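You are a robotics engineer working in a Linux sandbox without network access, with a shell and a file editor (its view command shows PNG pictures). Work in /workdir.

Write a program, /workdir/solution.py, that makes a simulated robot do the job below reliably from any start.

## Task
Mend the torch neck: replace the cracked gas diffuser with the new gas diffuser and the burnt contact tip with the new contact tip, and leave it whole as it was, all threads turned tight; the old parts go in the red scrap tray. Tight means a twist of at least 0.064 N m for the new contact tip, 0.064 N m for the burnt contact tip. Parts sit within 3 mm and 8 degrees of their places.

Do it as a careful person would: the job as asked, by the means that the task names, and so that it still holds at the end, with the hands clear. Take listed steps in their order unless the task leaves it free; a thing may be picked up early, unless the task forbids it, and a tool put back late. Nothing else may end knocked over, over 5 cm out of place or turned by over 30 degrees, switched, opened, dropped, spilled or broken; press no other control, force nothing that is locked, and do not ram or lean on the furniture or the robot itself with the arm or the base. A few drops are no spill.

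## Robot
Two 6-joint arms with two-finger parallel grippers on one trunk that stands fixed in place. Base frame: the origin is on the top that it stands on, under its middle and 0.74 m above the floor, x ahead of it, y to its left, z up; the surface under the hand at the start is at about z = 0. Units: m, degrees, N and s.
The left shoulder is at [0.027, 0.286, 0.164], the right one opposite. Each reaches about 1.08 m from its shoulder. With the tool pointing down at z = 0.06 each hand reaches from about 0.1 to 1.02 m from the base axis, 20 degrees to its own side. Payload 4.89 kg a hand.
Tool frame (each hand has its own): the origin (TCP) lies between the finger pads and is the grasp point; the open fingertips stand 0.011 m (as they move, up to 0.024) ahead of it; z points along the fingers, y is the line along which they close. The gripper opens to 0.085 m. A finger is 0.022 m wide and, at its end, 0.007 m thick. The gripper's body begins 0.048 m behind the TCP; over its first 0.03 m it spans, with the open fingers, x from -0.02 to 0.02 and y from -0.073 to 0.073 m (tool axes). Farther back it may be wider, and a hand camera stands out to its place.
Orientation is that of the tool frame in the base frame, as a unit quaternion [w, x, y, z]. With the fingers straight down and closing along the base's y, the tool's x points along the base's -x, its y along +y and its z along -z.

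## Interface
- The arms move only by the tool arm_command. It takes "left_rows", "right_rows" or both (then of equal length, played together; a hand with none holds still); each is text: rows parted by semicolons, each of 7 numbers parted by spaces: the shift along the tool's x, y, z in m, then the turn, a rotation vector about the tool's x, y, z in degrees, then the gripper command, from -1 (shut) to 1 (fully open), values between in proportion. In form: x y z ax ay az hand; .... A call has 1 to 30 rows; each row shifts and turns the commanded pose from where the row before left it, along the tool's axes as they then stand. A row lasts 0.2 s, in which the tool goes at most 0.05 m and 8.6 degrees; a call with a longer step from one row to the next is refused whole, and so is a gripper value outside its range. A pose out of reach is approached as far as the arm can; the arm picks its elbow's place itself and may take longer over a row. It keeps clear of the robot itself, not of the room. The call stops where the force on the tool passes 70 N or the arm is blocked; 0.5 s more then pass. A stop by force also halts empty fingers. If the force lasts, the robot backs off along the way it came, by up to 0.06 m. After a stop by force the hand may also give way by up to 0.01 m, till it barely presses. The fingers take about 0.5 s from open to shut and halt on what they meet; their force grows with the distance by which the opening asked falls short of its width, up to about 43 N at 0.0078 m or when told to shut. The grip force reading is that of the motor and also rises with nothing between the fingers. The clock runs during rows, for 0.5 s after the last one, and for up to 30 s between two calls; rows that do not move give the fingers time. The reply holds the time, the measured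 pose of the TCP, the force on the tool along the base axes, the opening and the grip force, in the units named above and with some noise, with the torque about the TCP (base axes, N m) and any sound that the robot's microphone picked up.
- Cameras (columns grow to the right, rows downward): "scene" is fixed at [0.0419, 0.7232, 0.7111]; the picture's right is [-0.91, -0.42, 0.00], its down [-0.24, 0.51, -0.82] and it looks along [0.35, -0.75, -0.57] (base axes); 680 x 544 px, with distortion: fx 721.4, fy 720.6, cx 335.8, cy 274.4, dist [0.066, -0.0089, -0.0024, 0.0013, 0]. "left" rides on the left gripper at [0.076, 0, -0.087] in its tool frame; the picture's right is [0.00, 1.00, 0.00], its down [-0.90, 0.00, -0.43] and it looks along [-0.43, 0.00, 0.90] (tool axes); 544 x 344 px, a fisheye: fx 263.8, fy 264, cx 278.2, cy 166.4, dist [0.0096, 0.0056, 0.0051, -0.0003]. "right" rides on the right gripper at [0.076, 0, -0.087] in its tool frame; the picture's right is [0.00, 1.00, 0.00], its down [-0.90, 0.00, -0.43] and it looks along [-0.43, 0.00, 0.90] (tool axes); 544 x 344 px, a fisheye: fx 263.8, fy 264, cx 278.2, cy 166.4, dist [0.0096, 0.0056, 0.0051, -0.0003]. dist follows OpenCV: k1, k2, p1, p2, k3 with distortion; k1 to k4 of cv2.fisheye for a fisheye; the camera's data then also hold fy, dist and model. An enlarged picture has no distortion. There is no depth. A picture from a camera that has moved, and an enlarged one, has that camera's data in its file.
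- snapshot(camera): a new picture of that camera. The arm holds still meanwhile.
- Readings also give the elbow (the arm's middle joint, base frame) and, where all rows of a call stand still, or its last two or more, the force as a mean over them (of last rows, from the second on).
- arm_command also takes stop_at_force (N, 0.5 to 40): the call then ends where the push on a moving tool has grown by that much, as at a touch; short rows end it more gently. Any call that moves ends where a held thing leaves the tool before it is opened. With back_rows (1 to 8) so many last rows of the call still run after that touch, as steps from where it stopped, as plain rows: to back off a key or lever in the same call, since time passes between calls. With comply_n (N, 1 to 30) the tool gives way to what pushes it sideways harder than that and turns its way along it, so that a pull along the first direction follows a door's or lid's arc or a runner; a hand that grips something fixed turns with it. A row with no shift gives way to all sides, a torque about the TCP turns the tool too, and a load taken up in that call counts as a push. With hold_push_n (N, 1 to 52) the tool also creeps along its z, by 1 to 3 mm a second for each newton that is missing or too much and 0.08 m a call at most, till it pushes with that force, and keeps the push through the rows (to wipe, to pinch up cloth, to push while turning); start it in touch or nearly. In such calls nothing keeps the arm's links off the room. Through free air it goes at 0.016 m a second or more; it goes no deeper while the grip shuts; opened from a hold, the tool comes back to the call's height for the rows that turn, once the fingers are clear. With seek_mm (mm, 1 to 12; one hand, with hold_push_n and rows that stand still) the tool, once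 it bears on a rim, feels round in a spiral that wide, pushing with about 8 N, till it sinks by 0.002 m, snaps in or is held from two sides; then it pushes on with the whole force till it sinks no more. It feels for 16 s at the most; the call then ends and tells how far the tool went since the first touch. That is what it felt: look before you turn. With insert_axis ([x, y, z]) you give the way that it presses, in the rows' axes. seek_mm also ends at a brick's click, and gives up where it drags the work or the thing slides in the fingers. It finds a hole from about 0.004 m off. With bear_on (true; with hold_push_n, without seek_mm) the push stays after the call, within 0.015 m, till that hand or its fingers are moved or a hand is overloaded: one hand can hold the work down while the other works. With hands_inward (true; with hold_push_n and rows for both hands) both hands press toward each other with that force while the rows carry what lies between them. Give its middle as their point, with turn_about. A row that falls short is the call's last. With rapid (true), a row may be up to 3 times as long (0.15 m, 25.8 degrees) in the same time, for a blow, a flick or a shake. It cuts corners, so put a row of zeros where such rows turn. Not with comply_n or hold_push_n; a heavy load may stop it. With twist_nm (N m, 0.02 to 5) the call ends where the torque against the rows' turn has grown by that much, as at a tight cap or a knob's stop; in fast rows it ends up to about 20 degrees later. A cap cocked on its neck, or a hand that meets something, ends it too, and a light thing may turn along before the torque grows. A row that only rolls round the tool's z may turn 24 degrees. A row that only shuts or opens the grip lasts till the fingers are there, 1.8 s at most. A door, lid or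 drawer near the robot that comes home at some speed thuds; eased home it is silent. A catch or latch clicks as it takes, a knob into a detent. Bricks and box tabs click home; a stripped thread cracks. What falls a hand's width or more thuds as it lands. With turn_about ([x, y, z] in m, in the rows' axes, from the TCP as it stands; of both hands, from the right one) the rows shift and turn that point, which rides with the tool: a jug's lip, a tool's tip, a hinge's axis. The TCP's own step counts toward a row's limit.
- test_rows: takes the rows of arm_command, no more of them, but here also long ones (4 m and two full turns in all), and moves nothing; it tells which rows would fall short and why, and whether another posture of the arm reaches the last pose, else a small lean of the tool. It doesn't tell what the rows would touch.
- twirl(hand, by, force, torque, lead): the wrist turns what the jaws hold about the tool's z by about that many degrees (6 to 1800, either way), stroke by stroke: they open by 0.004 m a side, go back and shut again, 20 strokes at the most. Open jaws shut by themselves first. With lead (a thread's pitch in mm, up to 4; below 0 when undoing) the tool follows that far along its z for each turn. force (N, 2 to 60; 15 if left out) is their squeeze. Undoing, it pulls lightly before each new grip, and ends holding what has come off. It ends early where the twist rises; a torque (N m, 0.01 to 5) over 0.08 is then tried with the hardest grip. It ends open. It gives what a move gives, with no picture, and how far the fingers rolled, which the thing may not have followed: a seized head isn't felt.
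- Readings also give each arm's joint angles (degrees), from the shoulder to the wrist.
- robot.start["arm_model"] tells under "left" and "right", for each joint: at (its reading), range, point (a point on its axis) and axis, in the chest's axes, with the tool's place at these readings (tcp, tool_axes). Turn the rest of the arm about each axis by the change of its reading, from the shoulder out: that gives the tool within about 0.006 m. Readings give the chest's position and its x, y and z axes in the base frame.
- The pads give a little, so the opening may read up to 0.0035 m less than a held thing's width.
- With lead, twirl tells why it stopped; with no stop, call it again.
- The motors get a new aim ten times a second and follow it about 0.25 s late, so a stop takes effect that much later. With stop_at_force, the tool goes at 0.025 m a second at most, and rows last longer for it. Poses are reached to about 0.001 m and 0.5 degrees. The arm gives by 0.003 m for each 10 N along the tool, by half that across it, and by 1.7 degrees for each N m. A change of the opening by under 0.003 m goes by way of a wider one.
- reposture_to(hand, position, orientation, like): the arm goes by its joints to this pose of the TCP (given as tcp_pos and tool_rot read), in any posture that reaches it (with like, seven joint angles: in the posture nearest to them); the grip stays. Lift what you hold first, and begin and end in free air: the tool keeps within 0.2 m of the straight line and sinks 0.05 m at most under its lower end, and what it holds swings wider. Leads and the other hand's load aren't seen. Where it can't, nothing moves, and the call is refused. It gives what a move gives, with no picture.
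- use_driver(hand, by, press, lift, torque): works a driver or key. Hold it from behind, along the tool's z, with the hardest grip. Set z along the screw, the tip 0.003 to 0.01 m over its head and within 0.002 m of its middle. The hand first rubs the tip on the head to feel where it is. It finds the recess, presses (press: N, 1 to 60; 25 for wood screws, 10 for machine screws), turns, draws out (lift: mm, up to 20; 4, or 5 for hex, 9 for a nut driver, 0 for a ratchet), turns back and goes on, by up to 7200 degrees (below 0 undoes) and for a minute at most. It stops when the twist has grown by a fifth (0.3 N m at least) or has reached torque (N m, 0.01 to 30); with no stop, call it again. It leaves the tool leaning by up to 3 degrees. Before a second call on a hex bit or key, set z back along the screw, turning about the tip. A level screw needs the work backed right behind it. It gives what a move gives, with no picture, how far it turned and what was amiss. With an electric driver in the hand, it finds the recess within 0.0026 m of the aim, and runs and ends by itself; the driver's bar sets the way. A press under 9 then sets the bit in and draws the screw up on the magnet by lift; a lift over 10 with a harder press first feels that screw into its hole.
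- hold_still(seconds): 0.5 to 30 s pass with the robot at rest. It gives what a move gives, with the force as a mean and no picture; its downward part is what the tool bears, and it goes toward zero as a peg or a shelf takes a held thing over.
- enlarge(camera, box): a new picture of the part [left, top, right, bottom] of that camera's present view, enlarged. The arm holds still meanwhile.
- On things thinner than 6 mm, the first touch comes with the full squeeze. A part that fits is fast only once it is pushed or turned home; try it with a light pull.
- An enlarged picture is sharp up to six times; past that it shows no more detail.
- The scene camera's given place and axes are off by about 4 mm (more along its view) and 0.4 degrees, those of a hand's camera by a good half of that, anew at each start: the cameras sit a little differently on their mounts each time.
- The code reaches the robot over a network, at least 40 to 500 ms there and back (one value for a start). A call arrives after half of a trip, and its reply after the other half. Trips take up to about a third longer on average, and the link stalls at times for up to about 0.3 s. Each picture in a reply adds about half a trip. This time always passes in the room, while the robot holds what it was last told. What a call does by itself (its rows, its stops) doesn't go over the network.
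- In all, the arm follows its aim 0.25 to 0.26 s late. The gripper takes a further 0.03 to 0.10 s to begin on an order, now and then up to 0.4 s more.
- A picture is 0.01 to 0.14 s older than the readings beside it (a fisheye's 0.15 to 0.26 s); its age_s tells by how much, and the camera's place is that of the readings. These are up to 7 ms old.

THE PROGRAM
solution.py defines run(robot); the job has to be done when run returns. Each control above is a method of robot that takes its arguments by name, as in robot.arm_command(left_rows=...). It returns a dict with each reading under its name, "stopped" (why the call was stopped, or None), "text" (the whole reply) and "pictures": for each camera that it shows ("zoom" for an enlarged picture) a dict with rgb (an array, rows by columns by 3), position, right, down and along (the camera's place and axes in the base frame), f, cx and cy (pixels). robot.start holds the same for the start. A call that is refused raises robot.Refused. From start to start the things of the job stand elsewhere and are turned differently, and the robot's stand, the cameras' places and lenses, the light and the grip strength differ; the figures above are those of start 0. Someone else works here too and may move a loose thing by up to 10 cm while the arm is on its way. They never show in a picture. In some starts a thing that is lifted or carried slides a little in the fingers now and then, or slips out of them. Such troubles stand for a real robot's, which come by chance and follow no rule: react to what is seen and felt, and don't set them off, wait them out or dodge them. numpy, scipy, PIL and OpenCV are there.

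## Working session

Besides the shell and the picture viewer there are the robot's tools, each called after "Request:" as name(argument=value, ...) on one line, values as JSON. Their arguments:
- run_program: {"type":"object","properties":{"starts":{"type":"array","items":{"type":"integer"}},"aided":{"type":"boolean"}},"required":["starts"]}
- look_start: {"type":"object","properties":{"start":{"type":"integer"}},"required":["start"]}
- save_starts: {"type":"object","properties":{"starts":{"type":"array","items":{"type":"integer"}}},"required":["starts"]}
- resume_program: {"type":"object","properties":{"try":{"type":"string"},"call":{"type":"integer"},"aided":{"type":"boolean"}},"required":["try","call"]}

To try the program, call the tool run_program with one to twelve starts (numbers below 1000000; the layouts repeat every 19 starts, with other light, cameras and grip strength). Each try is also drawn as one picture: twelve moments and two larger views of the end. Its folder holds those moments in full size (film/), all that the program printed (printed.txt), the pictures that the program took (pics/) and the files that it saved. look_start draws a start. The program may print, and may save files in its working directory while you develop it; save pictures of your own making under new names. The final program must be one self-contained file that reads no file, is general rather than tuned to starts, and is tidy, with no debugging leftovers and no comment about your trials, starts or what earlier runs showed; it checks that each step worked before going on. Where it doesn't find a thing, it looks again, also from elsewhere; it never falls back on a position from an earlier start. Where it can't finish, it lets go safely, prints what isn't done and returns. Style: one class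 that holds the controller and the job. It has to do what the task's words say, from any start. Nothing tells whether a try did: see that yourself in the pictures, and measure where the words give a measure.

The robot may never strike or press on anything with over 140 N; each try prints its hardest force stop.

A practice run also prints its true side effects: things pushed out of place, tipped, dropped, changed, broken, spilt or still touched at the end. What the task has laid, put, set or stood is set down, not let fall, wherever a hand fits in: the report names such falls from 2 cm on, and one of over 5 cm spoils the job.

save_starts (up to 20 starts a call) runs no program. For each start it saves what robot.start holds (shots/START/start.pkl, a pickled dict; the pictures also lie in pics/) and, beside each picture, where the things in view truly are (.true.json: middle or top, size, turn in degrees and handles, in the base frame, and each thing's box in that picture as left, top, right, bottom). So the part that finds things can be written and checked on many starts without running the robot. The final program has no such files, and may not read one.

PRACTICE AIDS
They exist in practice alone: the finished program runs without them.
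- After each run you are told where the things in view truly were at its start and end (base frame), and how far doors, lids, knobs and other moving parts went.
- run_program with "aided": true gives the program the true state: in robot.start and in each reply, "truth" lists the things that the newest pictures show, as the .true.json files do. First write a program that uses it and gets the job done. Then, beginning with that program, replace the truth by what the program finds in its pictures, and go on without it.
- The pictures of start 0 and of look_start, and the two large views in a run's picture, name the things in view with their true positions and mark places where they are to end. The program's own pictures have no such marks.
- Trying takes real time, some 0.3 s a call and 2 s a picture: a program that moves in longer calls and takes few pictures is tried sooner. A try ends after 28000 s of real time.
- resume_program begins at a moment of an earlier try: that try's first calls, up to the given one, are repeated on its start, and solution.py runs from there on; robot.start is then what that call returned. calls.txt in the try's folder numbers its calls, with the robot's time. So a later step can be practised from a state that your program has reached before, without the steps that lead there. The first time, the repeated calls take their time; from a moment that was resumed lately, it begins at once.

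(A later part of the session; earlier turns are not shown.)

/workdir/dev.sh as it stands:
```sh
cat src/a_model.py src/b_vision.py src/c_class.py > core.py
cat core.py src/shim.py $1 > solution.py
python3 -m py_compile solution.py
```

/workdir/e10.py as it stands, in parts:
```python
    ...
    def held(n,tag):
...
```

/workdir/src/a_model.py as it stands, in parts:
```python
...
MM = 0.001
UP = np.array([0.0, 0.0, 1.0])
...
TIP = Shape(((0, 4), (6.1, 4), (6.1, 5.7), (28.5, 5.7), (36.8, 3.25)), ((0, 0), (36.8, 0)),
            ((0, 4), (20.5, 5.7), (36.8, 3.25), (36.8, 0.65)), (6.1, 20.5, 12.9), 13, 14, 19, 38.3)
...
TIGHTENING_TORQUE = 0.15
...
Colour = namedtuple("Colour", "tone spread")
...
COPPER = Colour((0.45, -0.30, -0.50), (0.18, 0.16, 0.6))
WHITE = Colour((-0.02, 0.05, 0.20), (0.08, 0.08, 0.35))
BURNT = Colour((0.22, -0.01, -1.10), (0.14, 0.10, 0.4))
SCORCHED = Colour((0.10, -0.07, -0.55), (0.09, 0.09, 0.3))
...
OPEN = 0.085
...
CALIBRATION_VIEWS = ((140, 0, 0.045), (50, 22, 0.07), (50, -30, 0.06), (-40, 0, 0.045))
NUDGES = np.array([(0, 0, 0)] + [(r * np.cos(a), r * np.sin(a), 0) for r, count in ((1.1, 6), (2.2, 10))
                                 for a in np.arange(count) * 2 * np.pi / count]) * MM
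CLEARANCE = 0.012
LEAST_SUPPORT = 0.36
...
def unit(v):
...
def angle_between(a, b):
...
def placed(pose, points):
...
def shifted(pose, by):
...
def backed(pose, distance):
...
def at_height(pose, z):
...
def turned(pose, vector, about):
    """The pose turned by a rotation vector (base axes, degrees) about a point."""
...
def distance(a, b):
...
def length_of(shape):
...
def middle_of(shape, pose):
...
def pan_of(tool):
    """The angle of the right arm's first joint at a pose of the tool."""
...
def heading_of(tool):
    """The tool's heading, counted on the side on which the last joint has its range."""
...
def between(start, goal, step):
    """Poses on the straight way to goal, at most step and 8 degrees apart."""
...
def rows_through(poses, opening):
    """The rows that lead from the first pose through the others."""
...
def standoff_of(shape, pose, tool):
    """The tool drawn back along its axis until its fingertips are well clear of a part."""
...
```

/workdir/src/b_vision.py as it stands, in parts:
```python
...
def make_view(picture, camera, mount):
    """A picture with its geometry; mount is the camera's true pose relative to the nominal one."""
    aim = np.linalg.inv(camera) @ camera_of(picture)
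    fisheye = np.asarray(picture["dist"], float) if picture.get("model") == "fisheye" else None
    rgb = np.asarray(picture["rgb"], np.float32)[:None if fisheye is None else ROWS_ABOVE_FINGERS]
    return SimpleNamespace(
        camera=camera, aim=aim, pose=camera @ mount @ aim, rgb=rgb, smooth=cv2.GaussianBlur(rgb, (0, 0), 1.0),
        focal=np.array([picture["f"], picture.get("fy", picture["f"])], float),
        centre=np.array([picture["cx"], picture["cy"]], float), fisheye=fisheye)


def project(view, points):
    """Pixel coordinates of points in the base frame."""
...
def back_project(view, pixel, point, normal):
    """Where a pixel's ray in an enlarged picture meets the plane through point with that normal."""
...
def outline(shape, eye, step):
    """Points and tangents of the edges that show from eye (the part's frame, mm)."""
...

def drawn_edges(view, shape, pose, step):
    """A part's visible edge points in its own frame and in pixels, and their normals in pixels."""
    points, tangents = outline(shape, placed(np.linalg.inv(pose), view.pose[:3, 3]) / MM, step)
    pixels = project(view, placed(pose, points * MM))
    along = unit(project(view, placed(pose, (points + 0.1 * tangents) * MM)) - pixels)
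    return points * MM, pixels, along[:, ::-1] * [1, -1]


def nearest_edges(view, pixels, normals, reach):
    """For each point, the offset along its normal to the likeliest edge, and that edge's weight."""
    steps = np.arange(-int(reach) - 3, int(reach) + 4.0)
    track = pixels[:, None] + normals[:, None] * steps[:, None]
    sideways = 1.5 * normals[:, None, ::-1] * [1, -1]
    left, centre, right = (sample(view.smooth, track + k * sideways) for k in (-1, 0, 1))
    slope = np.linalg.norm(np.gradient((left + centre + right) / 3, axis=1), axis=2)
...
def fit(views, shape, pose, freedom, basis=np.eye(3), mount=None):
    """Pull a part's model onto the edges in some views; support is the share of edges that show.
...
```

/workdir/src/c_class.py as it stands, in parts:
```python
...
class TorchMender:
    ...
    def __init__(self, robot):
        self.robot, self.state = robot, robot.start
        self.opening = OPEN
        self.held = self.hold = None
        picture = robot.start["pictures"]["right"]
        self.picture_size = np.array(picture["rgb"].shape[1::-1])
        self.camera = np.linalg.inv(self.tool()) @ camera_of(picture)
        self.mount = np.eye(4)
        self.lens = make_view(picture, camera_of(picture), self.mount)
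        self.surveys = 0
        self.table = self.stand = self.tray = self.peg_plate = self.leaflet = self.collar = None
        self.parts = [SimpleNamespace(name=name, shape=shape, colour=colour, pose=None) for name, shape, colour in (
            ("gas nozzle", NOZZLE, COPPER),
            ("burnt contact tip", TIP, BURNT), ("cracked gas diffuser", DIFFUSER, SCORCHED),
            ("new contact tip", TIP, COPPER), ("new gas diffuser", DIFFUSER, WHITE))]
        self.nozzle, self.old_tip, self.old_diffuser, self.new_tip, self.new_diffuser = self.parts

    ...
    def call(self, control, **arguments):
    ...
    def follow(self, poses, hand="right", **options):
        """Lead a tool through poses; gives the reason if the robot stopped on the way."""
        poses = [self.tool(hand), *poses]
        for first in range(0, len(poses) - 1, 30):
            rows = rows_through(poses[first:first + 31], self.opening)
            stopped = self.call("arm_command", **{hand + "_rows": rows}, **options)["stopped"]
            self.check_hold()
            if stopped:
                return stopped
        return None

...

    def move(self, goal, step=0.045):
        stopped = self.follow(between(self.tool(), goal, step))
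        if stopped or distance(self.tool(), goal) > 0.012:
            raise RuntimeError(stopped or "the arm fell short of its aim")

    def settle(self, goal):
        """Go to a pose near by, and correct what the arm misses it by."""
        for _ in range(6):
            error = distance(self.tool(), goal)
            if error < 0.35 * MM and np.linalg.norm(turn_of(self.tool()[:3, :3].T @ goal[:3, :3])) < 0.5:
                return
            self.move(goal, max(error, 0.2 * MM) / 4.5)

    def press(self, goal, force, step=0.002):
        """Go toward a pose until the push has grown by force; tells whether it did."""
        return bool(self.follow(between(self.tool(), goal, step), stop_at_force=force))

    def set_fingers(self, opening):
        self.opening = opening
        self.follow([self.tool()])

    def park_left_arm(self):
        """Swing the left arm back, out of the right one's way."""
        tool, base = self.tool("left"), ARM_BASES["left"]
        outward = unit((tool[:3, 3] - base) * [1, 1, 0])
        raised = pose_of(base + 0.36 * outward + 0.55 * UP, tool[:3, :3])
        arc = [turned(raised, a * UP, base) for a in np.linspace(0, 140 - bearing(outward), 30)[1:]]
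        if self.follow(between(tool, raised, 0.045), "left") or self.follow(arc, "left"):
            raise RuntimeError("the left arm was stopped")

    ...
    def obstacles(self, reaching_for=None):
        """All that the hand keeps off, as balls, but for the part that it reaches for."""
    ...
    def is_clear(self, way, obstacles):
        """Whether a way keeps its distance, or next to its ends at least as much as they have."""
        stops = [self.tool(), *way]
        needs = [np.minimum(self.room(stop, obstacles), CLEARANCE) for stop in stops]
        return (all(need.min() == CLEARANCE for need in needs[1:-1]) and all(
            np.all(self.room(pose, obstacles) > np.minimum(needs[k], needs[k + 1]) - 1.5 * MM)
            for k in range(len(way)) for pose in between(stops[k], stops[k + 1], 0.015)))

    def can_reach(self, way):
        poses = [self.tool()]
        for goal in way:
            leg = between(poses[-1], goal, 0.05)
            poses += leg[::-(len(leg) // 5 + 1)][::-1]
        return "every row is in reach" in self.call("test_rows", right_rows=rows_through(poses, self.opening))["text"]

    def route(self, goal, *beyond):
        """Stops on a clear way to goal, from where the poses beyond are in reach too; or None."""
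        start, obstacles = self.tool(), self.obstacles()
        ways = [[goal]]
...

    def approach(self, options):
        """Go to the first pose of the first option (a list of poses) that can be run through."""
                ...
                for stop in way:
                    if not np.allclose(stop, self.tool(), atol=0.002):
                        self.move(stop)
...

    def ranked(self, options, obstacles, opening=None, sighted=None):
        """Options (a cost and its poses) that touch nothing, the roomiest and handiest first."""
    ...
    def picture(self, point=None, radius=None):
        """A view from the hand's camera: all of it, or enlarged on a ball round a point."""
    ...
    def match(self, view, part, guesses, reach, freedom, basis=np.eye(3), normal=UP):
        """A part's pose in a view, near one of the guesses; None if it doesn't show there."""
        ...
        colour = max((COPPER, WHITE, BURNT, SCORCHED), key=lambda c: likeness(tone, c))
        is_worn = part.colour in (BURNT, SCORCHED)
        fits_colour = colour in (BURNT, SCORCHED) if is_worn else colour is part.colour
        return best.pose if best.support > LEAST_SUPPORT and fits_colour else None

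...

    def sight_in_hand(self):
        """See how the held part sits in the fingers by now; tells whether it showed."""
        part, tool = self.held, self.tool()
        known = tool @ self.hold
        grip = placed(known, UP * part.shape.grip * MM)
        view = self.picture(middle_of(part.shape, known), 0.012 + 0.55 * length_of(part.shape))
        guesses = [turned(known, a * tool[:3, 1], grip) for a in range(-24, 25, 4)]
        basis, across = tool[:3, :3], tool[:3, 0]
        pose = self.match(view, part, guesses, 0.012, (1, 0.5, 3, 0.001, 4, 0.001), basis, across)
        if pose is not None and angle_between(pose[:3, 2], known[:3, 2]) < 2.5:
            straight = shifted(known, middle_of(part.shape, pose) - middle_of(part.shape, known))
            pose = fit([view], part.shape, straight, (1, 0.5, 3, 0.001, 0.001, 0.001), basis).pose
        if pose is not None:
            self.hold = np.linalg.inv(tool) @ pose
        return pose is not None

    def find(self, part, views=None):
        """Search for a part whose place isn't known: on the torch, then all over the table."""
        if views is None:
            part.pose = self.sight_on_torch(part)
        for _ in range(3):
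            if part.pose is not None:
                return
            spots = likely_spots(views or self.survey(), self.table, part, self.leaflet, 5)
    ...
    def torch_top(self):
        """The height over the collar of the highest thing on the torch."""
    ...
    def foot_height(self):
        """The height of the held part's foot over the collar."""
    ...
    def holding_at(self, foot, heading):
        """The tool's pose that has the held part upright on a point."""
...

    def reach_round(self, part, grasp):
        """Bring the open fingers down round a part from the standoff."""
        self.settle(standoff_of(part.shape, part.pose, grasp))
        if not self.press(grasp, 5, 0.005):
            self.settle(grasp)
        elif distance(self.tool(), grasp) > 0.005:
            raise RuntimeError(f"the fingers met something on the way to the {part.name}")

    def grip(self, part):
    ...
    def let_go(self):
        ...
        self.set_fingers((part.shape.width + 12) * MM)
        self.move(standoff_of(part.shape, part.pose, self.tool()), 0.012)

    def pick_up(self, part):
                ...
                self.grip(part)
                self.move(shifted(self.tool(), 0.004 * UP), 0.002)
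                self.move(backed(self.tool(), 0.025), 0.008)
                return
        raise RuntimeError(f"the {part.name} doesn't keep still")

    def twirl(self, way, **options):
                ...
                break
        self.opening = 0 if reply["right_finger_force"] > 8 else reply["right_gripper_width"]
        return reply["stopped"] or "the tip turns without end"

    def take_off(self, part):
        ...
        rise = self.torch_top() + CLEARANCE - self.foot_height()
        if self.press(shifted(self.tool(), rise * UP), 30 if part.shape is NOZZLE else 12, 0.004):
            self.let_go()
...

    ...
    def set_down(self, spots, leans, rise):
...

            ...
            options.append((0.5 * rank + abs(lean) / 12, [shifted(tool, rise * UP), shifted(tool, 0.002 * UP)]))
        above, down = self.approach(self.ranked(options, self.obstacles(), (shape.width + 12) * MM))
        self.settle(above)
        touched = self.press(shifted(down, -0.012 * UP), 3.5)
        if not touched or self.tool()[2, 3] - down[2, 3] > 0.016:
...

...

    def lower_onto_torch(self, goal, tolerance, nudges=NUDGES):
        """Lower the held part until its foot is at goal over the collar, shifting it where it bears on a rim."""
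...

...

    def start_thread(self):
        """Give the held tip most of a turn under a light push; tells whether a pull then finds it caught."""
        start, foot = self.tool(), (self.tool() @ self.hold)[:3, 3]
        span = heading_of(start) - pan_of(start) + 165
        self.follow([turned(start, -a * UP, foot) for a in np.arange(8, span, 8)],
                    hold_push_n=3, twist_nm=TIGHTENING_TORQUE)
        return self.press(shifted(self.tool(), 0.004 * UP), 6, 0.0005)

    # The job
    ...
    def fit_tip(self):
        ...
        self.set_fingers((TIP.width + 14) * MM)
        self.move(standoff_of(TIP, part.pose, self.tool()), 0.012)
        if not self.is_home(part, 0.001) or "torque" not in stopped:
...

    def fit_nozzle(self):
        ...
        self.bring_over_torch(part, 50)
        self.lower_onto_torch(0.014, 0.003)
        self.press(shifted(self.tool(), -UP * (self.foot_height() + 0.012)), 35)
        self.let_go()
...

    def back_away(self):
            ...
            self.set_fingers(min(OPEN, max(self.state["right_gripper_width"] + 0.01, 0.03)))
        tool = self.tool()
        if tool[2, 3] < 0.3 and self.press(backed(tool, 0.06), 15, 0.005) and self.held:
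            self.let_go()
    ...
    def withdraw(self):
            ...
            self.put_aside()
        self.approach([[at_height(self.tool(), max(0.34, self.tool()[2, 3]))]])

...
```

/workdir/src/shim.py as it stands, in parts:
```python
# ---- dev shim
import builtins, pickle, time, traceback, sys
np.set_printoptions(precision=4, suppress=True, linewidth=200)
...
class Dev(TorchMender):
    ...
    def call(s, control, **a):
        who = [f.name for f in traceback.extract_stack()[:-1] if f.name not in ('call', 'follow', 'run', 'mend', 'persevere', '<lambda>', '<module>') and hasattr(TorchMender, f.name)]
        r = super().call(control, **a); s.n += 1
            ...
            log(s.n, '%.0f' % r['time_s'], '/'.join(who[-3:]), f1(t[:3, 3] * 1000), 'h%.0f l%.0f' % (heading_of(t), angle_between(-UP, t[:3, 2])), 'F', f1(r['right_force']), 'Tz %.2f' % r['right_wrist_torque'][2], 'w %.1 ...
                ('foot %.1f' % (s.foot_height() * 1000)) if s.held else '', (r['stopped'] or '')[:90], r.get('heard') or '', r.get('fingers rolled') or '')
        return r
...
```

View /workdir/pics/a.png

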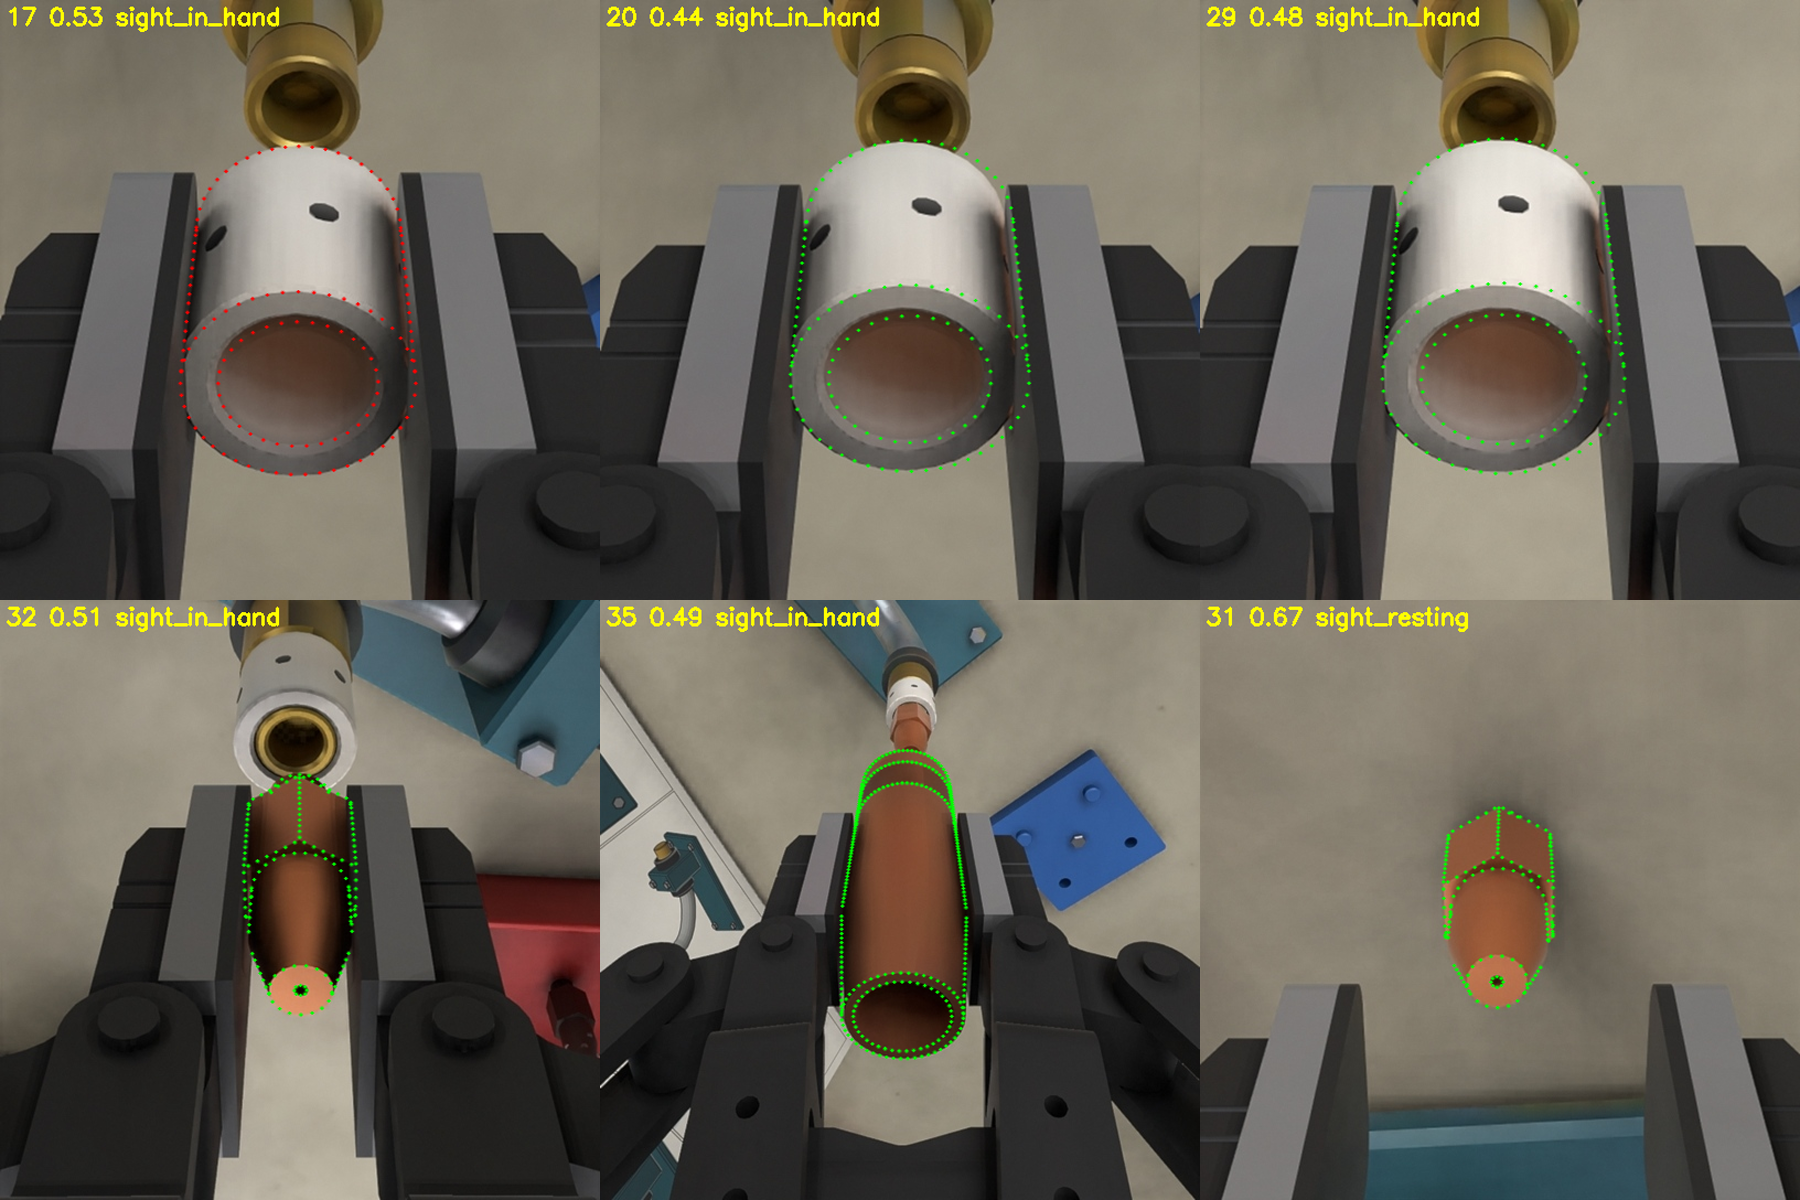

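```bash
cd /workdir && cat > ed.py <<'E'
import re
def sub(path,old,new,count=1):
    s=open(path).read(); assert s.count(old)>=1,(path,old[:60]); open(path,'w').write(s.replace(old,new,count))
def method(name,new,path='src/c_class.py'):
    s=open(path).read(); m=re.search(r'\n    def '+name+r'\(.*?(?=\n\n    def |\n\n    # |\n\n\ndef )',s,re.S); assert m,name
    open(path,'w').write(s[:m.start()]+('\n'+new.strip('\n') if new else '').rstrip('\n')+s[m.end()+(0 if new else 1):])
def func(name,new,path):
    s=open(path).read()+'\n\ndef '; m=re.search(r'\ndef '+name+r'\(.*?(?=\n\n\ndef |\n\n\n# )',s,re.S); assert m,name
    s=s[:m.start()]+'\n'+new.strip('\n')+s[m.end():]; open(path,'w').write(s[:-6])
A,B,C='src/a_model.py','src/b_vision.py','src/c_class.py'
E
python3 - <<'E'
from ed import *
sub(A,"WHITE = Colour((-0.02, 0.05, 0.20), (0.08, 0.08, 0.35))","WHITE = Colour((-0.02, 0.04, 0.05), (0.08, 0.08, 0.6))")
sub(A,'''NUDGES = np.array([(0, 0, 0)] + [(r * np.cos(a), r * np.sin(a), 0) for r, count in ((1.1, 6), (2.2, 10))
                                 for a in np.arange(count) * 2 * np.pi / count]) * MM
''','')
sub(B,"centre=np.array([picture[\"cx\"], picture[\"cy\"]], float), fisheye=fisheye)","centre=np.array([picture[\"cx\"], picture[\"cy\"]], float), fisheye=fisheye, gripper=None)")
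func('drawn_edges','''
def drawn_edges(view, shape, pose, step):
    """A part's visible edge points in its own frame and in pixels, and their normals in pixels.

    Of a part in the gripper, the edges next to the finger pads are left out.
    """
    points, tangents = outline(shape, placed(np.linalg.inv(pose), view.pose[:3, 3]) / MM, step)
    if view.gripper is not None:
        free = np.abs(points @ pose[:3, :3].T @ view.gripper[:3, 1]) < shape.width / 2 - 1.6
        points, tangents = points[free], tangents[free]
    pixels = project(view, placed(pose, points * MM))
    along = unit(project(view, placed(pose, (points + 0.1 * tangents) * MM)) - pixels)
    return points * MM, pixels, along[:, ::-1] * [1, -1]
''',B)
sub(C,"        self.opening = OPEN\n","        self.aim, self.opening = self.tool(), OPEN\n")
method('follow','''
    def play(self, hand, poses, **options):
        """Lead a tool from the first pose through the others; gives the reason if it stopped."""
        for first in range(0, len(poses) - 1, 30):
            rows = rows_through(poses[first:first + 31], self.opening)
            stopped = self.call("arm_command", **{hand + "_rows": rows}, **options)["stopped"]
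            if stopped:
                return stopped
        return None

    def follow(self, poses, **options):
        """As play, for the right tool. Rows count from its aim, which it misses a little every time."""
        stopped = self.play("right", [self.aim, *poses], **options)
        on_course = not stopped and "hold_push_n" not in options and distance(self.tool(), poses[-1]) < 0.008
        self.aim = poses[-1] if on_course else self.tool()
        if self.held and self.state["right_gripper_width"] < (self.held.shape.width - 4) * MM:
            name, self.held = self.held.name, None
            raise RuntimeError(f"the {name} slipped out of the fingers")
        return stopped
''')
method('check_hold','')
method('move','''
    def move(self, goal, step=0.045):
        stopped = self.follow(between(self.aim, goal, step))
        if stopped or distance(self.tool(), goal) > 0.012:
            raise RuntimeError(stopped or "the arm fell short of its aim")
''')
method('settle','''
    def settle(self, goal):
        """Go slowly to a pose near by, and correct a part of what the arm misses it by."""
        for _ in range(3):
            if distance(self.tool(), goal) < 0.8 * MM and distance(self.aim, goal) < 0.8 * MM:
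                return
            self.aim = shifted(self.aim, 0.4 * (self.tool() - self.aim)[:3, 3])
            self.move(goal, 0.003)
''')
sub(C,"return bool(self.follow(between(self.tool(), goal, step), stop_at_force=force))","return bool(self.follow(between(self.aim, goal, step), stop_at_force=force))")
sub(C,"self.follow([self.tool()])","self.follow([self.aim])")
sub(C,'''if self.follow(between(tool, raised, 0.045), "left") or self.follow(arc, "left"):''','''if self.play("left", [tool, *between(tool, raised, 0.045)]) or self.play("left", [raised, *arc]):''')
sub(C,"stops = [self.tool(), *way]","stops = [self.aim, *way]")
sub(C,"        poses = [self.tool()]\n","        poses = [self.aim]\n")
sub(C,"start, obstacles = self.tool(), self.obstacles()","start, obstacles = self.aim, self.obstacles()")
sub(C,"if not np.allclose(stop, self.tool(), atol=0.002):","if not np.allclose(stop, self.aim):")
sub(C,'''        is_worn = part.colour in (BURNT, SCORCHED)
        fits_colour = colour in (BURNT, SCORCHED) if is_worn else colour is part.colour
        return''','''        fits_colour = part is self.held or colour is part.colour or {colour, part.colour} == {BURNT, SCORCHED}
        return''')
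method('sight_in_hand','''
    def sight_in_hand(self):
        """See how the held part sits in the fingers by now; tells whether it showed.

        Depth shows poorly, so the part counts as slid or tilted only if it clearly is.
        """
        part, tool = self.held, self.tool()
        known, axes = tool @ self.hold, tool[:3, :3]
        view = self.picture(middle_of(part.shape, known), 0.012 + 0.55 * length_of(part.shape))
        view.gripper = tool
        guesses = [turned(known, a * axes[:, 1], placed(known, UP * part.shape.grip * MM)) for a in range(-24, 25, 4)]
        pose = self.match(view, part, guesses, 0.012, (1, 0.5, 3, 0.001, 4, 0.001), axes, axes[:, 0])
        if pose is None:
            return False
        if angle_between(pose[:3, 2], known[:3, 2]) < 3.5:
            middle = middle_of(part.shape, known)
            level = back_project(view, project(view, middle_of(part.shape, pose)), middle, axes[:, 2])
            has_slid = np.linalg.norm(level - middle) > 0.002
            guess = shifted(known, (middle_of(part.shape, pose) if has_slid else level) - middle)
            pose = fit([view], part.shape, guess, (1, 0.5, 3 if has_slid else 0.001, 0.001, 0.001, 0.001), axes).pose
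        self.hold = np.linalg.inv(tool) @ pose
        return True
''')
method('reach_round','''
    def reach_round(self, part, grasp):
        """Bring the open fingers down round a part from the standoff."""
        if not self.press(grasp, 5, 0.005):
            self.settle(grasp)
        elif distance(self.tool(), grasp) > 0.005:
            raise RuntimeError(f"the fingers met something on the way to the {part.name}")
''')
sub(C,"self.move(standoff_of(part.shape, part.pose, self.tool()), 0.012)","self.move(standoff_of(part.shape, part.pose, self.aim), 0.012)")
sub(C,'''                self.move(shifted(self.tool(), 0.004 * UP), 0.002)
                self.move(backed(self.tool(), 0.025), 0.008)
''','''                self.move(backed(shifted(self.aim, 0.012 * UP), 0.02), 0.008)
''')
sub(C,'''        self.opening = 0 if reply''','''        self.aim = self.tool()
        self.opening = 0 if reply''')
sub(C,"if self.press(shifted(self.tool(), rise * UP), 30","if self.press(shifted(self.aim, rise * UP), 30")
sub(C,'''        above, down = self.approach(self.ranked(options, self.obstacles(), (shape.width + 12) * MM))
        self.settle(above)
''','''        _, down = self.approach(self.ranked(options, self.obstacles(), (shape.width + 12) * MM))
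''')
method('lower_onto_torch','''
    def lower_onto_torch(self, goal, tolerance):
        """Lower the held part until its foot is at goal over the collar, feeling round where it bears on a rim."""
        self.settle(self.holding_at(self.collar + UP * (self.torch_top() + 0.005), heading_of(self.aim)))
        for _ in range(4):
            self.press(shifted(self.aim, UP * (goal - 0.005 - self.foot_height())), 4, 0.003)
            if self.foot_height() > goal + tolerance:
                self.follow([self.aim], hold_push_n=8, seek_mm=3, insert_axis=(-self.aim[2, :3]).tolist())
            if self.foot_height() < goal + tolerance:
                return
            self.settle(self.holding_at(self.collar + UP * (self.foot_height() + 0.004), heading_of(self.aim)))
        raise RuntimeError(f"the {self.held.name} doesn't go on")
''')
method('start_thread','''
    def start_thread(self):
        """Give the held tip most of a turn under a light push; tells whether a pull then finds it caught."""
        span = heading_of(self.aim) - pan_of(self.aim) + 165
        self.follow([turned(self.aim, -a * UP, self.collar) for a in np.arange(8, span, 8)],
                    hold_push_n=3, twist_nm=TIGHTENING_TORQUE)
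        return self.press(shifted(self.aim, 0.008 * UP), 6, 0.001)
''')
sub(C,"self.move(standoff_of(TIP, part.pose, self.tool()), 0.012)","self.move(standoff_of(TIP, part.pose, self.aim), 0.012)")
sub(C,"self.press(shifted(self.tool(), -UP * (self.foot_height() + 0.012)), 35)","self.press(shifted(self.aim, -UP * (self.foot_height() + 0.014)), 35)")
sub(C,"self.lower_onto_torch(0.014, 0.003)","self.lower_onto_torch(0.014, 0.004)")
sub(C,'''        tool = self.tool()
        if tool[2, 3] < 0.3 and self.press(backed(tool, 0.06), 15, 0.005) and self.held:''','''        if self.aim[2, 3] < 0.3 and self.press(backed(self.aim, 0.06), 15, 0.005) and self.held:''')
sub(C,"self.approach([[at_height(self.tool(), max(0.34, self.tool()[2, 3]))]])","self.approach([[at_height(self.aim, max(0.34, self.aim[2, 3]))]])")
sub('src/shim.py',"r.get('fingers rolled') or '')","r.get('fingers rolled') or '', ('SEEK ' + ' | '.join(l for l in r['text'].split('\\n') if not l.startswith(('time_s','left_','right_','chest')))) if 'seek_mm' in a else '')")
sub('src/shim.py',"(r['stopped'] or '')[:90]","re.sub(r'stopped in row (\\d+) .right hand.: the force on the tool changed by.*', r'STOP\\1', r['stopped'] or '')[:120]")
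sub('src/shim.py',"import builtins,","import re, builtins,")
sub('src/shim.py',"('call', 'follow', 'run',","('call', 'play', 'follow', 'run',")
E
sh dev.sh
```

```text
(no output)
```

Request:
run_program(starts=[190,191,194,200], aided=true)

```text
start 190: the program ran to its end; ended at 461 s after 193 calls; force stops 0; side effects: none; picture: runs/023_start190/film.png
truly, at the start (base frame, m): new gas diffuser middle [0.372, 0.123, 0.011], turned 70.0 degrees; new contact tip middle [0.192, -0.014, 0.019], turned -63.0 degrees; gas nozzle middle [0.275, 0.05, 0.152], turned -90.0 degrees; burnt contact tip middle [0.275, 0.05, 0.169], turned -90.0 degrees; red scrap tray top [0.175, -0.141, 0.004], turned -63.0 degrees; leaflet middle [0.576, 0.067, 0.133], turned -107.0 degrees
truly, at the end (base frame, m): new gas diffuser middle [0.275, 0.05, 0.146], turned 27.0 degrees; new contact tip middle [0.275, 0.05, 0.169], turned 151.0 degrees; gas nozzle middle [0.275, 0.05, 0.151], turned -100.0 degrees; cracked gas diffuser middle [0.187, -0.16, 0.015], turned -63.0 degrees; burnt contact tip middle [0.167, -0.12, 0.023], turned -90.0 degrees; red scrap tray top [0.175, -0.141, 0.004], turned -63.0 degrees; red scrap tray middle [0.175, -0.141, 0.013], turned -63.0 degrees; leaflet middle [0.576, 0.067, 0.133], turned -107.0 degrees
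The torch neck is mended.
calls 193 pics 25 time 460.7 real 569

start 191: the program ran to its end; ended at 485 s after 216 calls; force stops 0; side effects: none; picture: runs/023_start191/film.png
truly, at the start (base frame, m): new gas diffuser middle [0.347, 0.031, 0.011], turned 159.0 degrees; new contact tip middle [0.104, 0.135, 0.019], turned -149.0 degrees; gas nozzle middle [0.275, -0.05, 0.152], turned -90.0 degrees; burnt contact tip middle [0.275, -0.05, 0.169], turned -90.0 degrees; red scrap tray top [0.368, -0.273, 0.004], turned -79.0 degrees; leaflet middle [0.51, 0.03, 0.133], turned -96.0 degrees; red scrap tray middle [0.368, -0.273, 0.013], turned -79.0 degrees
truly, at the end (base frame, m): new gas diffuser middle [0.275, -0.05, 0.146], turned 89.0 degrees; new contact tip middle [0.275, -0.05, 0.169], turned -159.0 degrees; gas nozzle middle [0.275, -0.05, 0.151], turned -100.0 degrees; cracked gas diffuser middle [0.366, -0.25, 0.015], turned -90.0 degrees; burnt contact tip middle [0.374, -0.293, 0.023], turned -89.0 degrees; red scrap tray top [0.368, -0.273, 0.004], turned -79.0 degrees; leaflet middle [0.51, 0.03, 0.133], turned -96.0 degrees; red scrap tray middle [0.368, -0.273, 0.013], turned -79.0 degrees
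The torch neck is mended.
calls 216 pics 27 time 485.2 real 616

start 194: the program ran to its end; ended at 286 s after 124 calls; force stops 0; side effects: none; picture: runs/023_start194/film.png
truly, at the start (base frame, m): new gas diffuser middle [0.25, 0.054, 0.019], turned -6.0 degrees; new contact tip middle [0.197, 0.15, 0.019], turned 133.0 degrees; gas nozzle middle [0.275, 0.05, 0.152], turned -90.0 degrees; burnt contact tip middle [0.275, 0.05, 0.169], turned -90.0 degrees; red scrap tray top [0.162, -0.199, 0.004], turned -80.0 degrees; leaflet middle [0.49, 0.085, 0.133], turned -97.0 degrees
truly, at the end (base frame, m): new gas diffuser middle [0.25, 0.054, 0.019], turned -6.0 degrees; new contact tip middle [0.197, 0.15, 0.019], turned 133.0 degrees; gas nozzle middle [0.281, -0.16, 0.039], turned -90.0 degrees; cracked gas diffuser middle [0.167, -0.226, 0.015], turned -90.0 degrees; burnt contact tip middle [0.159, -0.163, 0.01], turned -174.0 degrees; red scrap tray top [0.162, -0.199, 0.004], turned -80.0 degrees; red scrap tray middle [0.162, -0.199, 0.013], turned -80.0 degrees; leaflet middle [0.49, 0.085, 0.133], turned -97.0 degrees
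Trouble: there is no clear way within reach
Trouble: there is no clear way within reach
Trouble: there is no clear way within reach
Trouble: there is no clear way within reach
Trouble: there is no clear way within reach
Trouble: there is no clear way within reach
Not done: fit the new gas diffuser; screw the new contact tip in; put the gas nozzle back on
calls 124 pics 16 time 283.6 real 336

start 200: the program ran to its end; ended at 270 s after 215 calls; force stops 0; side effects: none; picture: runs/023_start200/film.png
truly, at the start (base frame, m): new gas diffuser middle [0.165, 0.044, 0.009], turned -89.0 degrees; new contact tip middle [0.041, 0.242, 0.019], turned -141.0 degrees; gas nozzle middle [0.225, 0.05, 0.152], turned -90.0 degrees; burnt contact tip middle [0.225, 0.05, 0.169], turned -90.0 degrees; red scrap tray top [0.248, -0.223, 0.004], turned -116.0 degrees; leaflet middle [0.564, 0.011, 0.133], turned -72.0 degrees; electrode carton middle [0.64, 0.52, 0.02], turned -86.0 degrees
truly, at the end (base frame, m): new gas diffuser middle [0.165, 0.044, 0.009], turned -89.0 degrees; new contact tip middle [0.041, 0.242, 0.019], turned -141.0 degrees; gas nozzle middle [0.225, 0.05, 0.152], turned -90.0 degrees; burnt contact tip middle [0.225, 0.05, 0.169], turned -90.0 degrees; red scrap tray top [0.248, -0.223, 0.004], turned -116.0 degrees; red scrap tray middle [0.248, -0.223, 0.013], turned -116.0 degrees; leaflet middle [0.564, 0.011, 0.133], turned -72.0 degrees
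Trouble: there is no clear way within reach
Trouble: there is no clear way within reach
Trouble: there is no clear way within reach
Trouble: there is no clear way within reach
Trouble: there is no clear way within reach
Trouble: there is no clear way within reach
Not done: find the torch and the new parts; take the gas nozzle off; scrap the burnt contact tip; scrap the cracked gas diffuser; fit the new gas diffuser; screw the new contact tip in; put the gas nozzle back on
calls 215 pics 48 time 269.8 real 360
```

```bash
cd /workdir; for r in runs/023_*; do echo == $r; grep -E "HOLD|CALIB|FAIL|##|test_rows|SEEK" $r/out.txt | cut -c1-330; done
```

```text
== runs/023_start190
   CALIB [275.8 50.1 113.4] [0.9 -0.1 -2.9] [-0.08 0.29 -0.05] sup 0.57
   HOLD gas nozzle True [-0.4 -0.0 13.9] -> [-0.2 0.5 13.9] skew 0.1
   HOLD new gas diffuser True [0.7 -0.0 18.4] -> [-0.0 -0.8 18.4] skew 0.3
123 274 fit_diffuser/lower_onto_torch [275.4 49.8 164.6] h50 l1 F [0.1 0.8 0.7] Tz -0.02 w 18.4 foot 21.8 stopped in row 1 (right hand): it sank and bears again, or is held from two sides; the commanded pose is now the measure   SEEK right joints allow a turn about the tool's z of: [170.0, -170.0] | the right tool went since the
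   HOLD new contact tip True [0.0 0.0 14.8] -> [1.4 0.7 14.8] skew 0.2
   HOLD gas nozzle True [0.1 0.0 13.1] -> [-0.5 -0.4 13.1] skew 0.1
## The torch neck is mended.
## calls 193 pics 25 time 460.7 real 569
== runs/023_start191
   CALIB [275.2 -50.4 113.7] [3.4 -3.7 -3.7] [-0.07 -0.25 0.18] sup 0.65
   HOLD gas nozzle True [0.6 0.0 14.1] -> [0.1 -0.3 14.1] skew 0.3
   HOLD new gas diffuser True [-0.6 0.0 18.3] -> [-1.7 -0.5 18.3] skew 0.5
125 274 fit_diffuser/lower_onto_torch [273.6 -50.8 165.1] h50 l1 F [0.7 -0.4 2.2] Tz 0.02 w 18.3 foot 22.1 stopped in row 1 (right hand): it sank and bears again, or is held from two sides; the commanded pose is now the measure   SEEK right joints allow a turn about the tool's z of: [180.0, -160.0] | the right tool went since th
   HOLD new contact tip True [-1.0 0.0 14.3] -> [-1.1 0.1 14.3] skew 11.9
   HOLD new contact tip True [0.1 -0.0 14.4] -> [-0.1 -0.3 14.4] skew 0.1
   HOLD gas nozzle True [0.2 0.0 13.9] -> [-1.2 -0.7 13.9] skew 0.3
207 474 fit_nozzle/lower_onto_torch [275.2 -50.2 172.3] h50 l1 F [0.1 0.2 -0.4] Tz 0.03 w 24.7 foot 6.2 stopped in row 1 (right hand): it sank and bears again, or is held from two sides; the commanded pose is now the measure   SEEK right joints allow a turn about the tool's z of: [180.0, -160.0] | the right tool went since the f
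## The torch neck is mended.
## calls 216 pics 27 time 485.2 real 616
== runs/023_start194
   CALIB [273.9 50.4 113.7] [0.1 0.1 -3.4] [-0.31 -0.10 0.24] sup 0.58
   HOLD gas nozzle True [-0.6 0.0 13.8] -> [-0.4 -0.8 13.8] skew 0.2
## Trouble: there is no clear way within reach
## Trouble: there is no clear way within reach
## Trouble: there is no clear way within reach
## Trouble: there is no clear way within reach
## Trouble: there is no clear way within reach
## Trouble: there is no clear way within reach
## Not done: fit the new gas diffuser; screw the new contact tip in; put the gas nozzle back on
## calls 124 pics 16 time 283.6 real 336
== runs/023_start200
## Trouble: there is no clear way within reach
50 test_rows right hand would fall short: row 2, 3, 4 (row 2: joint 3 at its end (1 is at the shoulder); short by 0.009 m and 12.0 degrees; no clear posture reaches the last
51 test_rows right hand would fall short: row 10, 11 (row 10: joint 3 at its end (1 is at the shoulder); short by 0.011 m and 1.0 degrees; no clear posture reaches the last 
## Trouble: there is no clear way within reach
## Trouble: there is no clear way within reach
## Trouble: there is no clear way within reach
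157 test_rows right hand would fall short: row 2, 3, 4 (row 2: joint 3 at its end (1 is at the shoulder); short by 0.009 m and 12.0 degrees; no clear posture reaches the last
158 test_rows right hand would fall short: row 10, 11 (row 10: joint 3 at its end (1 is at the shoulder); short by 0.011 m and 1.0 degrees; no clear posture reaches the last 
## Trouble: there is no clear way within reach
## Trouble: there is no clear way within reach
## Not done: find the torch and the new parts; take the gas nozzle off; scrap the burnt contact tip; scrap the cracked gas diffuser; fit the new gas diffuser; screw the new contact tip in; put the gas nozzle back on
## calls 215 pics 48 time 269.8 real 360
```

```bash
cd /workdir && sed -n 1,32p runs/023_start200/out.txt | cut -c1-170; tail -22 runs/023_start194/out.txt | cut -c1-170; grep -E "fit_tip|fit_nozzle|fit_diffuser" runs/023_start191/out.txt | cut -c1-170
```

```text
1 2 park_left_arm [454.9 -135.7 416.7] h-0 l0 F [-0.3 -0.5 0.0] Tz 0.02 w 85.1     
2 8 park_left_arm [454.9 -135.7 416.7] h-0 l0 F [-0.2 0.0 0.1] Tz 0.00 w 85.1     
4 10 survey/approach/move [298.8 -149.1 419.8] h0 l12 F [-0.1 -0.9 -0.1] Tz -0.01 w 85.1     
8 14 survey/approach/move [329.6 -140.7 419.7] h90 l12 F [-0.4 -1.0 -0.4] Tz 0.00 w 85.1     
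12 19 survey/approach/move [298.4 151.6 420.2] h-0 l12 F [0.3 1.4 -0.3] Tz -0.01 w 85.1     
16 23 survey/approach/move [329.7 200.3 419.6] h90 l12 F [-0.3 0.3 0.8] Tz -0.06 w 85.1     
   SCAN (0.95, 0.1, -0.6) [249.0 -227.0] 64 0.59
   SCAN (-0.6, 0.6, -0.4) [228.0 238.0] 87 0.66
   SCAN (-0.02, 0.04, 0.45) [483.0 -23.0] 20 0.80
   SCAN (-0.4, 0.2, -0.35) [225.0 10.0] 0 0.70
20 29 overlook/approach/move [224.9 41.7 334.1] h90 l0 F [0.5 -0.3 -0.1] Tz 0.00 w 85.1     
   MATCH 4 gas nozzle OK sup [0.55 0.10] [228.1 50.5 151.6] tilt 0.0 tone [0.35 -0.18 -0.75] err [3.1 0.5 -0.4] tilt 0 0.3s
24 33 calibrate/approach/move [228.6 50.4 235.4] h140 l0 F [-0.2 0.7 -0.2] Tz -0.03 w 85.1     
   MATCH 5 gas nozzle OK sup [0.57 0.57 0.19] [227.7 50.9 157.2] tilt 0.0 tone [0.38 -0.23 -0.66] err [2.7 0.9 5.2] tilt 0 0.3s
28 38 calibrate/approach/move [244.8 70.8 254.9] h50 l22 F [0.5 -0.2 0.0] Tz -0.02 w 85.1     
   MATCH 6 gas nozzle OK sup [0.77 0.77 0.32] [227.9 49.6 156.4] tilt 0.0 tone [0.37 -0.23 -0.15] err [2.9 -0.4 4.4] tilt 0 0.3s
32 42 calibrate/approach/move [209.0 28.1 241.8] h50 l30 F [0.2 0.0 -0.1] Tz 0.01 w 85.1     
   MATCH 7 gas nozzle OK sup [0.52 0.53 0.25] [225.6 46.6 155.9] tilt 0.0 tone [0.45 -0.29 -0.60] err [0.6 -3.4 3.9] tilt 0 0.3s
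## Trouble: there is no clear way within reach
36 48 back_away/set_fingers [209.0 28.2 241.6] h50 l30 F [0.3 0.1 0.8] Tz 0.03 w 85.1     
37 50 back_away/press [190.1 4.7 294.3] h50 l30 F [0.7 -0.2 0.0] Tz 0.00 w 85.1     
39 53 survey/approach/move [329.5 -100.1 420.2] h25 l12 F [1.4 -0.1 0.0] Tz 0.02 w 85.1     
43 58 survey/approach/move [359.3 -89.2 420.9] h115 l12 F [-0.9 -0.1 -0.9] Tz 0.00 w 85.1     
47 62 survey/approach/move [328.5 201.2 419.3] h25 l12 F [-0.1 0.1 0.8] Tz 0.00 w 85.1     
50 test_rows right hand would fall short: row 2, 3, 4 (row 2: joint 3 at its end (1 is at the shoulder); short by 0.009 m and 12.0 degrees; no clear posture reaches the l
51 test_rows right hand would fall short: row 10, 11 (row 10: joint 3 at its end (1 is at the shoulder); short by 0.011 m and 1.0 degrees; no clear posture reaches the la
53 67 survey/approach/move [344.9 224.8 419.3] h103 l12 F [0.0 0.9 -0.5] Tz 0.01 w 85.1     
   SCAN (0.95, 0.1, -0.6) [252.0 -224.0] 64 0.56
   SCAN (-0.6, 0.6, -0.4) [231.0 238.0] 87 0.71
   SCAN (-0.02, 0.04, 0.45) [477.0 -17.0] 18 0.67
   SCAN (-0.4, 0.2, -0.35) [228.0 7.0] 0 0.64
57 73 overlook/approach/move [228.0 37.2 330.4] h90 l0 F [0.0 -0.4 0.0] Tz 0.01 w 85.1     
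   SCAN (0.95, 0.1, -0.6) [162.0 -200.0] 100 0.82
106 243 take/pick_up/set_fingers [163.1 -115.8 229.0] h90 l15 F [-0.5 -0.2 0.0] Tz 0.06 w 32.3     
## Trouble: there is no clear way within reach
108 248 back_away/set_fingers [163.1 -115.7 229.0] h90 l15 F [0.1 0.1 0.5] Tz 0.01 w 42.6     
109 252 back_away/press [162.5 -99.5 285.8] h90 l15 F [0.2 0.2 -0.3] Tz -0.02 w 42.6     
110 253 take/pick_up/set_fingers [162.5 -99.4 286.0] h90 l15 F [-0.1 0.3 0.8] Tz -0.05 w 32.7     
## Trouble: there is no clear way within reach
112 259 back_away/set_fingers [162.5 -99.4 286.0] h90 l15 F [0.0 0.8 -0.3] Tz -0.03 w 42.6     
113 262 back_away/press [162.5 -84.8 343.5] h90 l15 F [0.3 -0.7 -0.1] Tz -0.04 w 42.6     
114 263 take/pick_up/set_fingers [162.5 -84.8 343.4] h90 l15 F [0.0 -0.9 -0.4] Tz 0.00 w 32.5     
## Trouble: there is no clear way within reach
116 268 back_away/set_fingers [162.5 -84.8 343.4] h90 l15 F [-0.2 0.5 -0.3] Tz -0.02 w 42.2     
117 269 take/pick_up/set_fingers [162.5 -84.8 343.4] h90 l15 F [-0.4 0.1 0.2] Tz 0.02 w 32.4     
## Trouble: there is no clear way within reach
119 275 back_away/set_fingers [162.5 -84.8 343.4] h90 l15 F [0.5 0.4 0.9] Tz -0.03 w 42.6     
120 276 take/pick_up/set_fingers [162.5 -84.8 343.4] h90 l15 F [0.1 0.1 0.1] Tz -0.01 w 32.4     
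## Trouble: there is no clear way within reach
122 283 back_away/set_fingers [162.5 -84.8 343.4] h90 l15 F [-0.8 -0.4 -1.0] Tz 0.00 w 42.4     
123 284 take/pick_up/set_fingers [162.5 -84.8 343.4] h90 l15 F [-0.2 -0.4 0.4] Tz 0.01 w 32.2     
## Trouble: there is no clear way within reach
## Not done: fit the new gas diffuser; screw the new contact tip in; put the gas nozzle back on
## calls 124 pics 16 time 283.6 real 336
124 266 fit_diffuser/lower_onto_torch/press [274.0 -51.2 177.4] h50 l0 F [0.3 1.0 -1.0] Tz 0.02 w 18.3 foot 34.4 STOP7   
125 274 fit_diffuser/lower_onto_torch [273.6 -50.8 165.1] h50 l1 F [0.7 -0.4 2.2] Tz 0.02 w 18.3 foot 22.1 stopped in row 1 (right hand): it sank and bears again, or is h
126 275 fit_diffuser/let_go/set_fingers [273.6 -50.8 165.1] h50 l1 F [0.0 -0.7 0.2] Tz 0.02 w 31.1     
127 276 fit_diffuser/let_go/move [272.7 -51.3 195.7] h50 l1 F [-0.2 0.4 0.3] Tz 0.01 w 31.1     
170 328 fit_tip/lower_onto_torch/press [275.0 -50.1 189.0] h201 l0 F [-1.0 1.1 -0.1] Tz 0.01 w 12.8 foot 42.5 STOP5   
171 335 fit_tip/start_thread [274.8 -50.1 188.1] h-38 l0 F [-1.4 6.3 1.5] Tz -0.03 w 12.4 foot 41.6    
172 338 fit_tip/start_thread [274.9 -50.1 187.8] h-119 l0 F [1.4 3.2 3.6] Tz 0.02 w 12.4 foot 41.3    
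173 339 fit_tip/start_thread/press [274.9 -50.2 187.8] h-119 l0 F [-0.2 3.1 -0.3] Tz -0.03 w 12.4 foot 41.3 STOP3   
174 340 fit_tip/let_go/set_fingers [275.3 -51.0 187.7] h-119 l0 F [0.0 0.3 -0.2] Tz -0.01 w 25.6     
175 341 fit_tip/let_go/move [274.4 -52.1 228.0] h-119 l0 F [-0.4 0.0 0.5] Tz 0.02 w 25.6     
177 342 fit_tip/approach/move [274.4 -52.0 227.8] h-119 l0 F [-0.6 0.2 0.4] Tz -0.02 w 25.6     
178 345 fit_tip/reach_round/press [274.5 -51.3 187.9] h-119 l0 F [0.2 -0.6 0.6] Tz 0.00 w 25.6     
181 415 fit_tip/twirl [275.3 -50.2 182.9] h-109 l1 F [-0.1 0.0 -0.1] Tz 0.01 w 19.7    1070.0 
182 436 fit_tip/twirl [275.3 -49.9 182.6] h79 l0 F [-0.2 -0.2 -0.1] Tz -0.02 w 19.7  the twist at the wrist rose to the torque asked for  42.0 
183 437 fit_tip/set_fingers [275.3 -49.9 182.6] h79 l0 F [0.0 -1.0 -0.3] Tz -0.02 w 27.6     
184 438 fit_tip/move [275.7 -49.6 228.9] h79 l0 F [0.9 -1.0 0.6] Tz 0.03 w 27.6     
206 469 fit_nozzle/lower_onto_torch/press [273.9 -50.5 209.4] h50 l1 F [-0.2 0.0 -0.3] Tz -0.01 w 24.7 foot 43.3 STOP14   
207 474 fit_nozzle/lower_onto_torch [275.2 -50.2 172.3] h50 l1 F [0.1 0.2 -0.4] Tz 0.03 w 24.7 foot 6.2 stopped in row 1 (right hand): it sank and bears again, or is held
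208 477 fit_nozzle/press [275.5 -49.8 161.0] h50 l0 F [-1.0 -3.1 21.7] Tz -0.02 w 24.7 foot -5.1  snap  
209 479 fit_nozzle/let_go/set_fingers [275.4 -49.8 160.9] h50 l0 F [-0.1 0.9 0.0] Tz -0.03 w 37.4     
210 481 fit_nozzle/let_go/move [275.8 -50.9 215.9] h50 l1 F [-0.9 -1.0 0.0] Tz -0.03 w 37.4     
```

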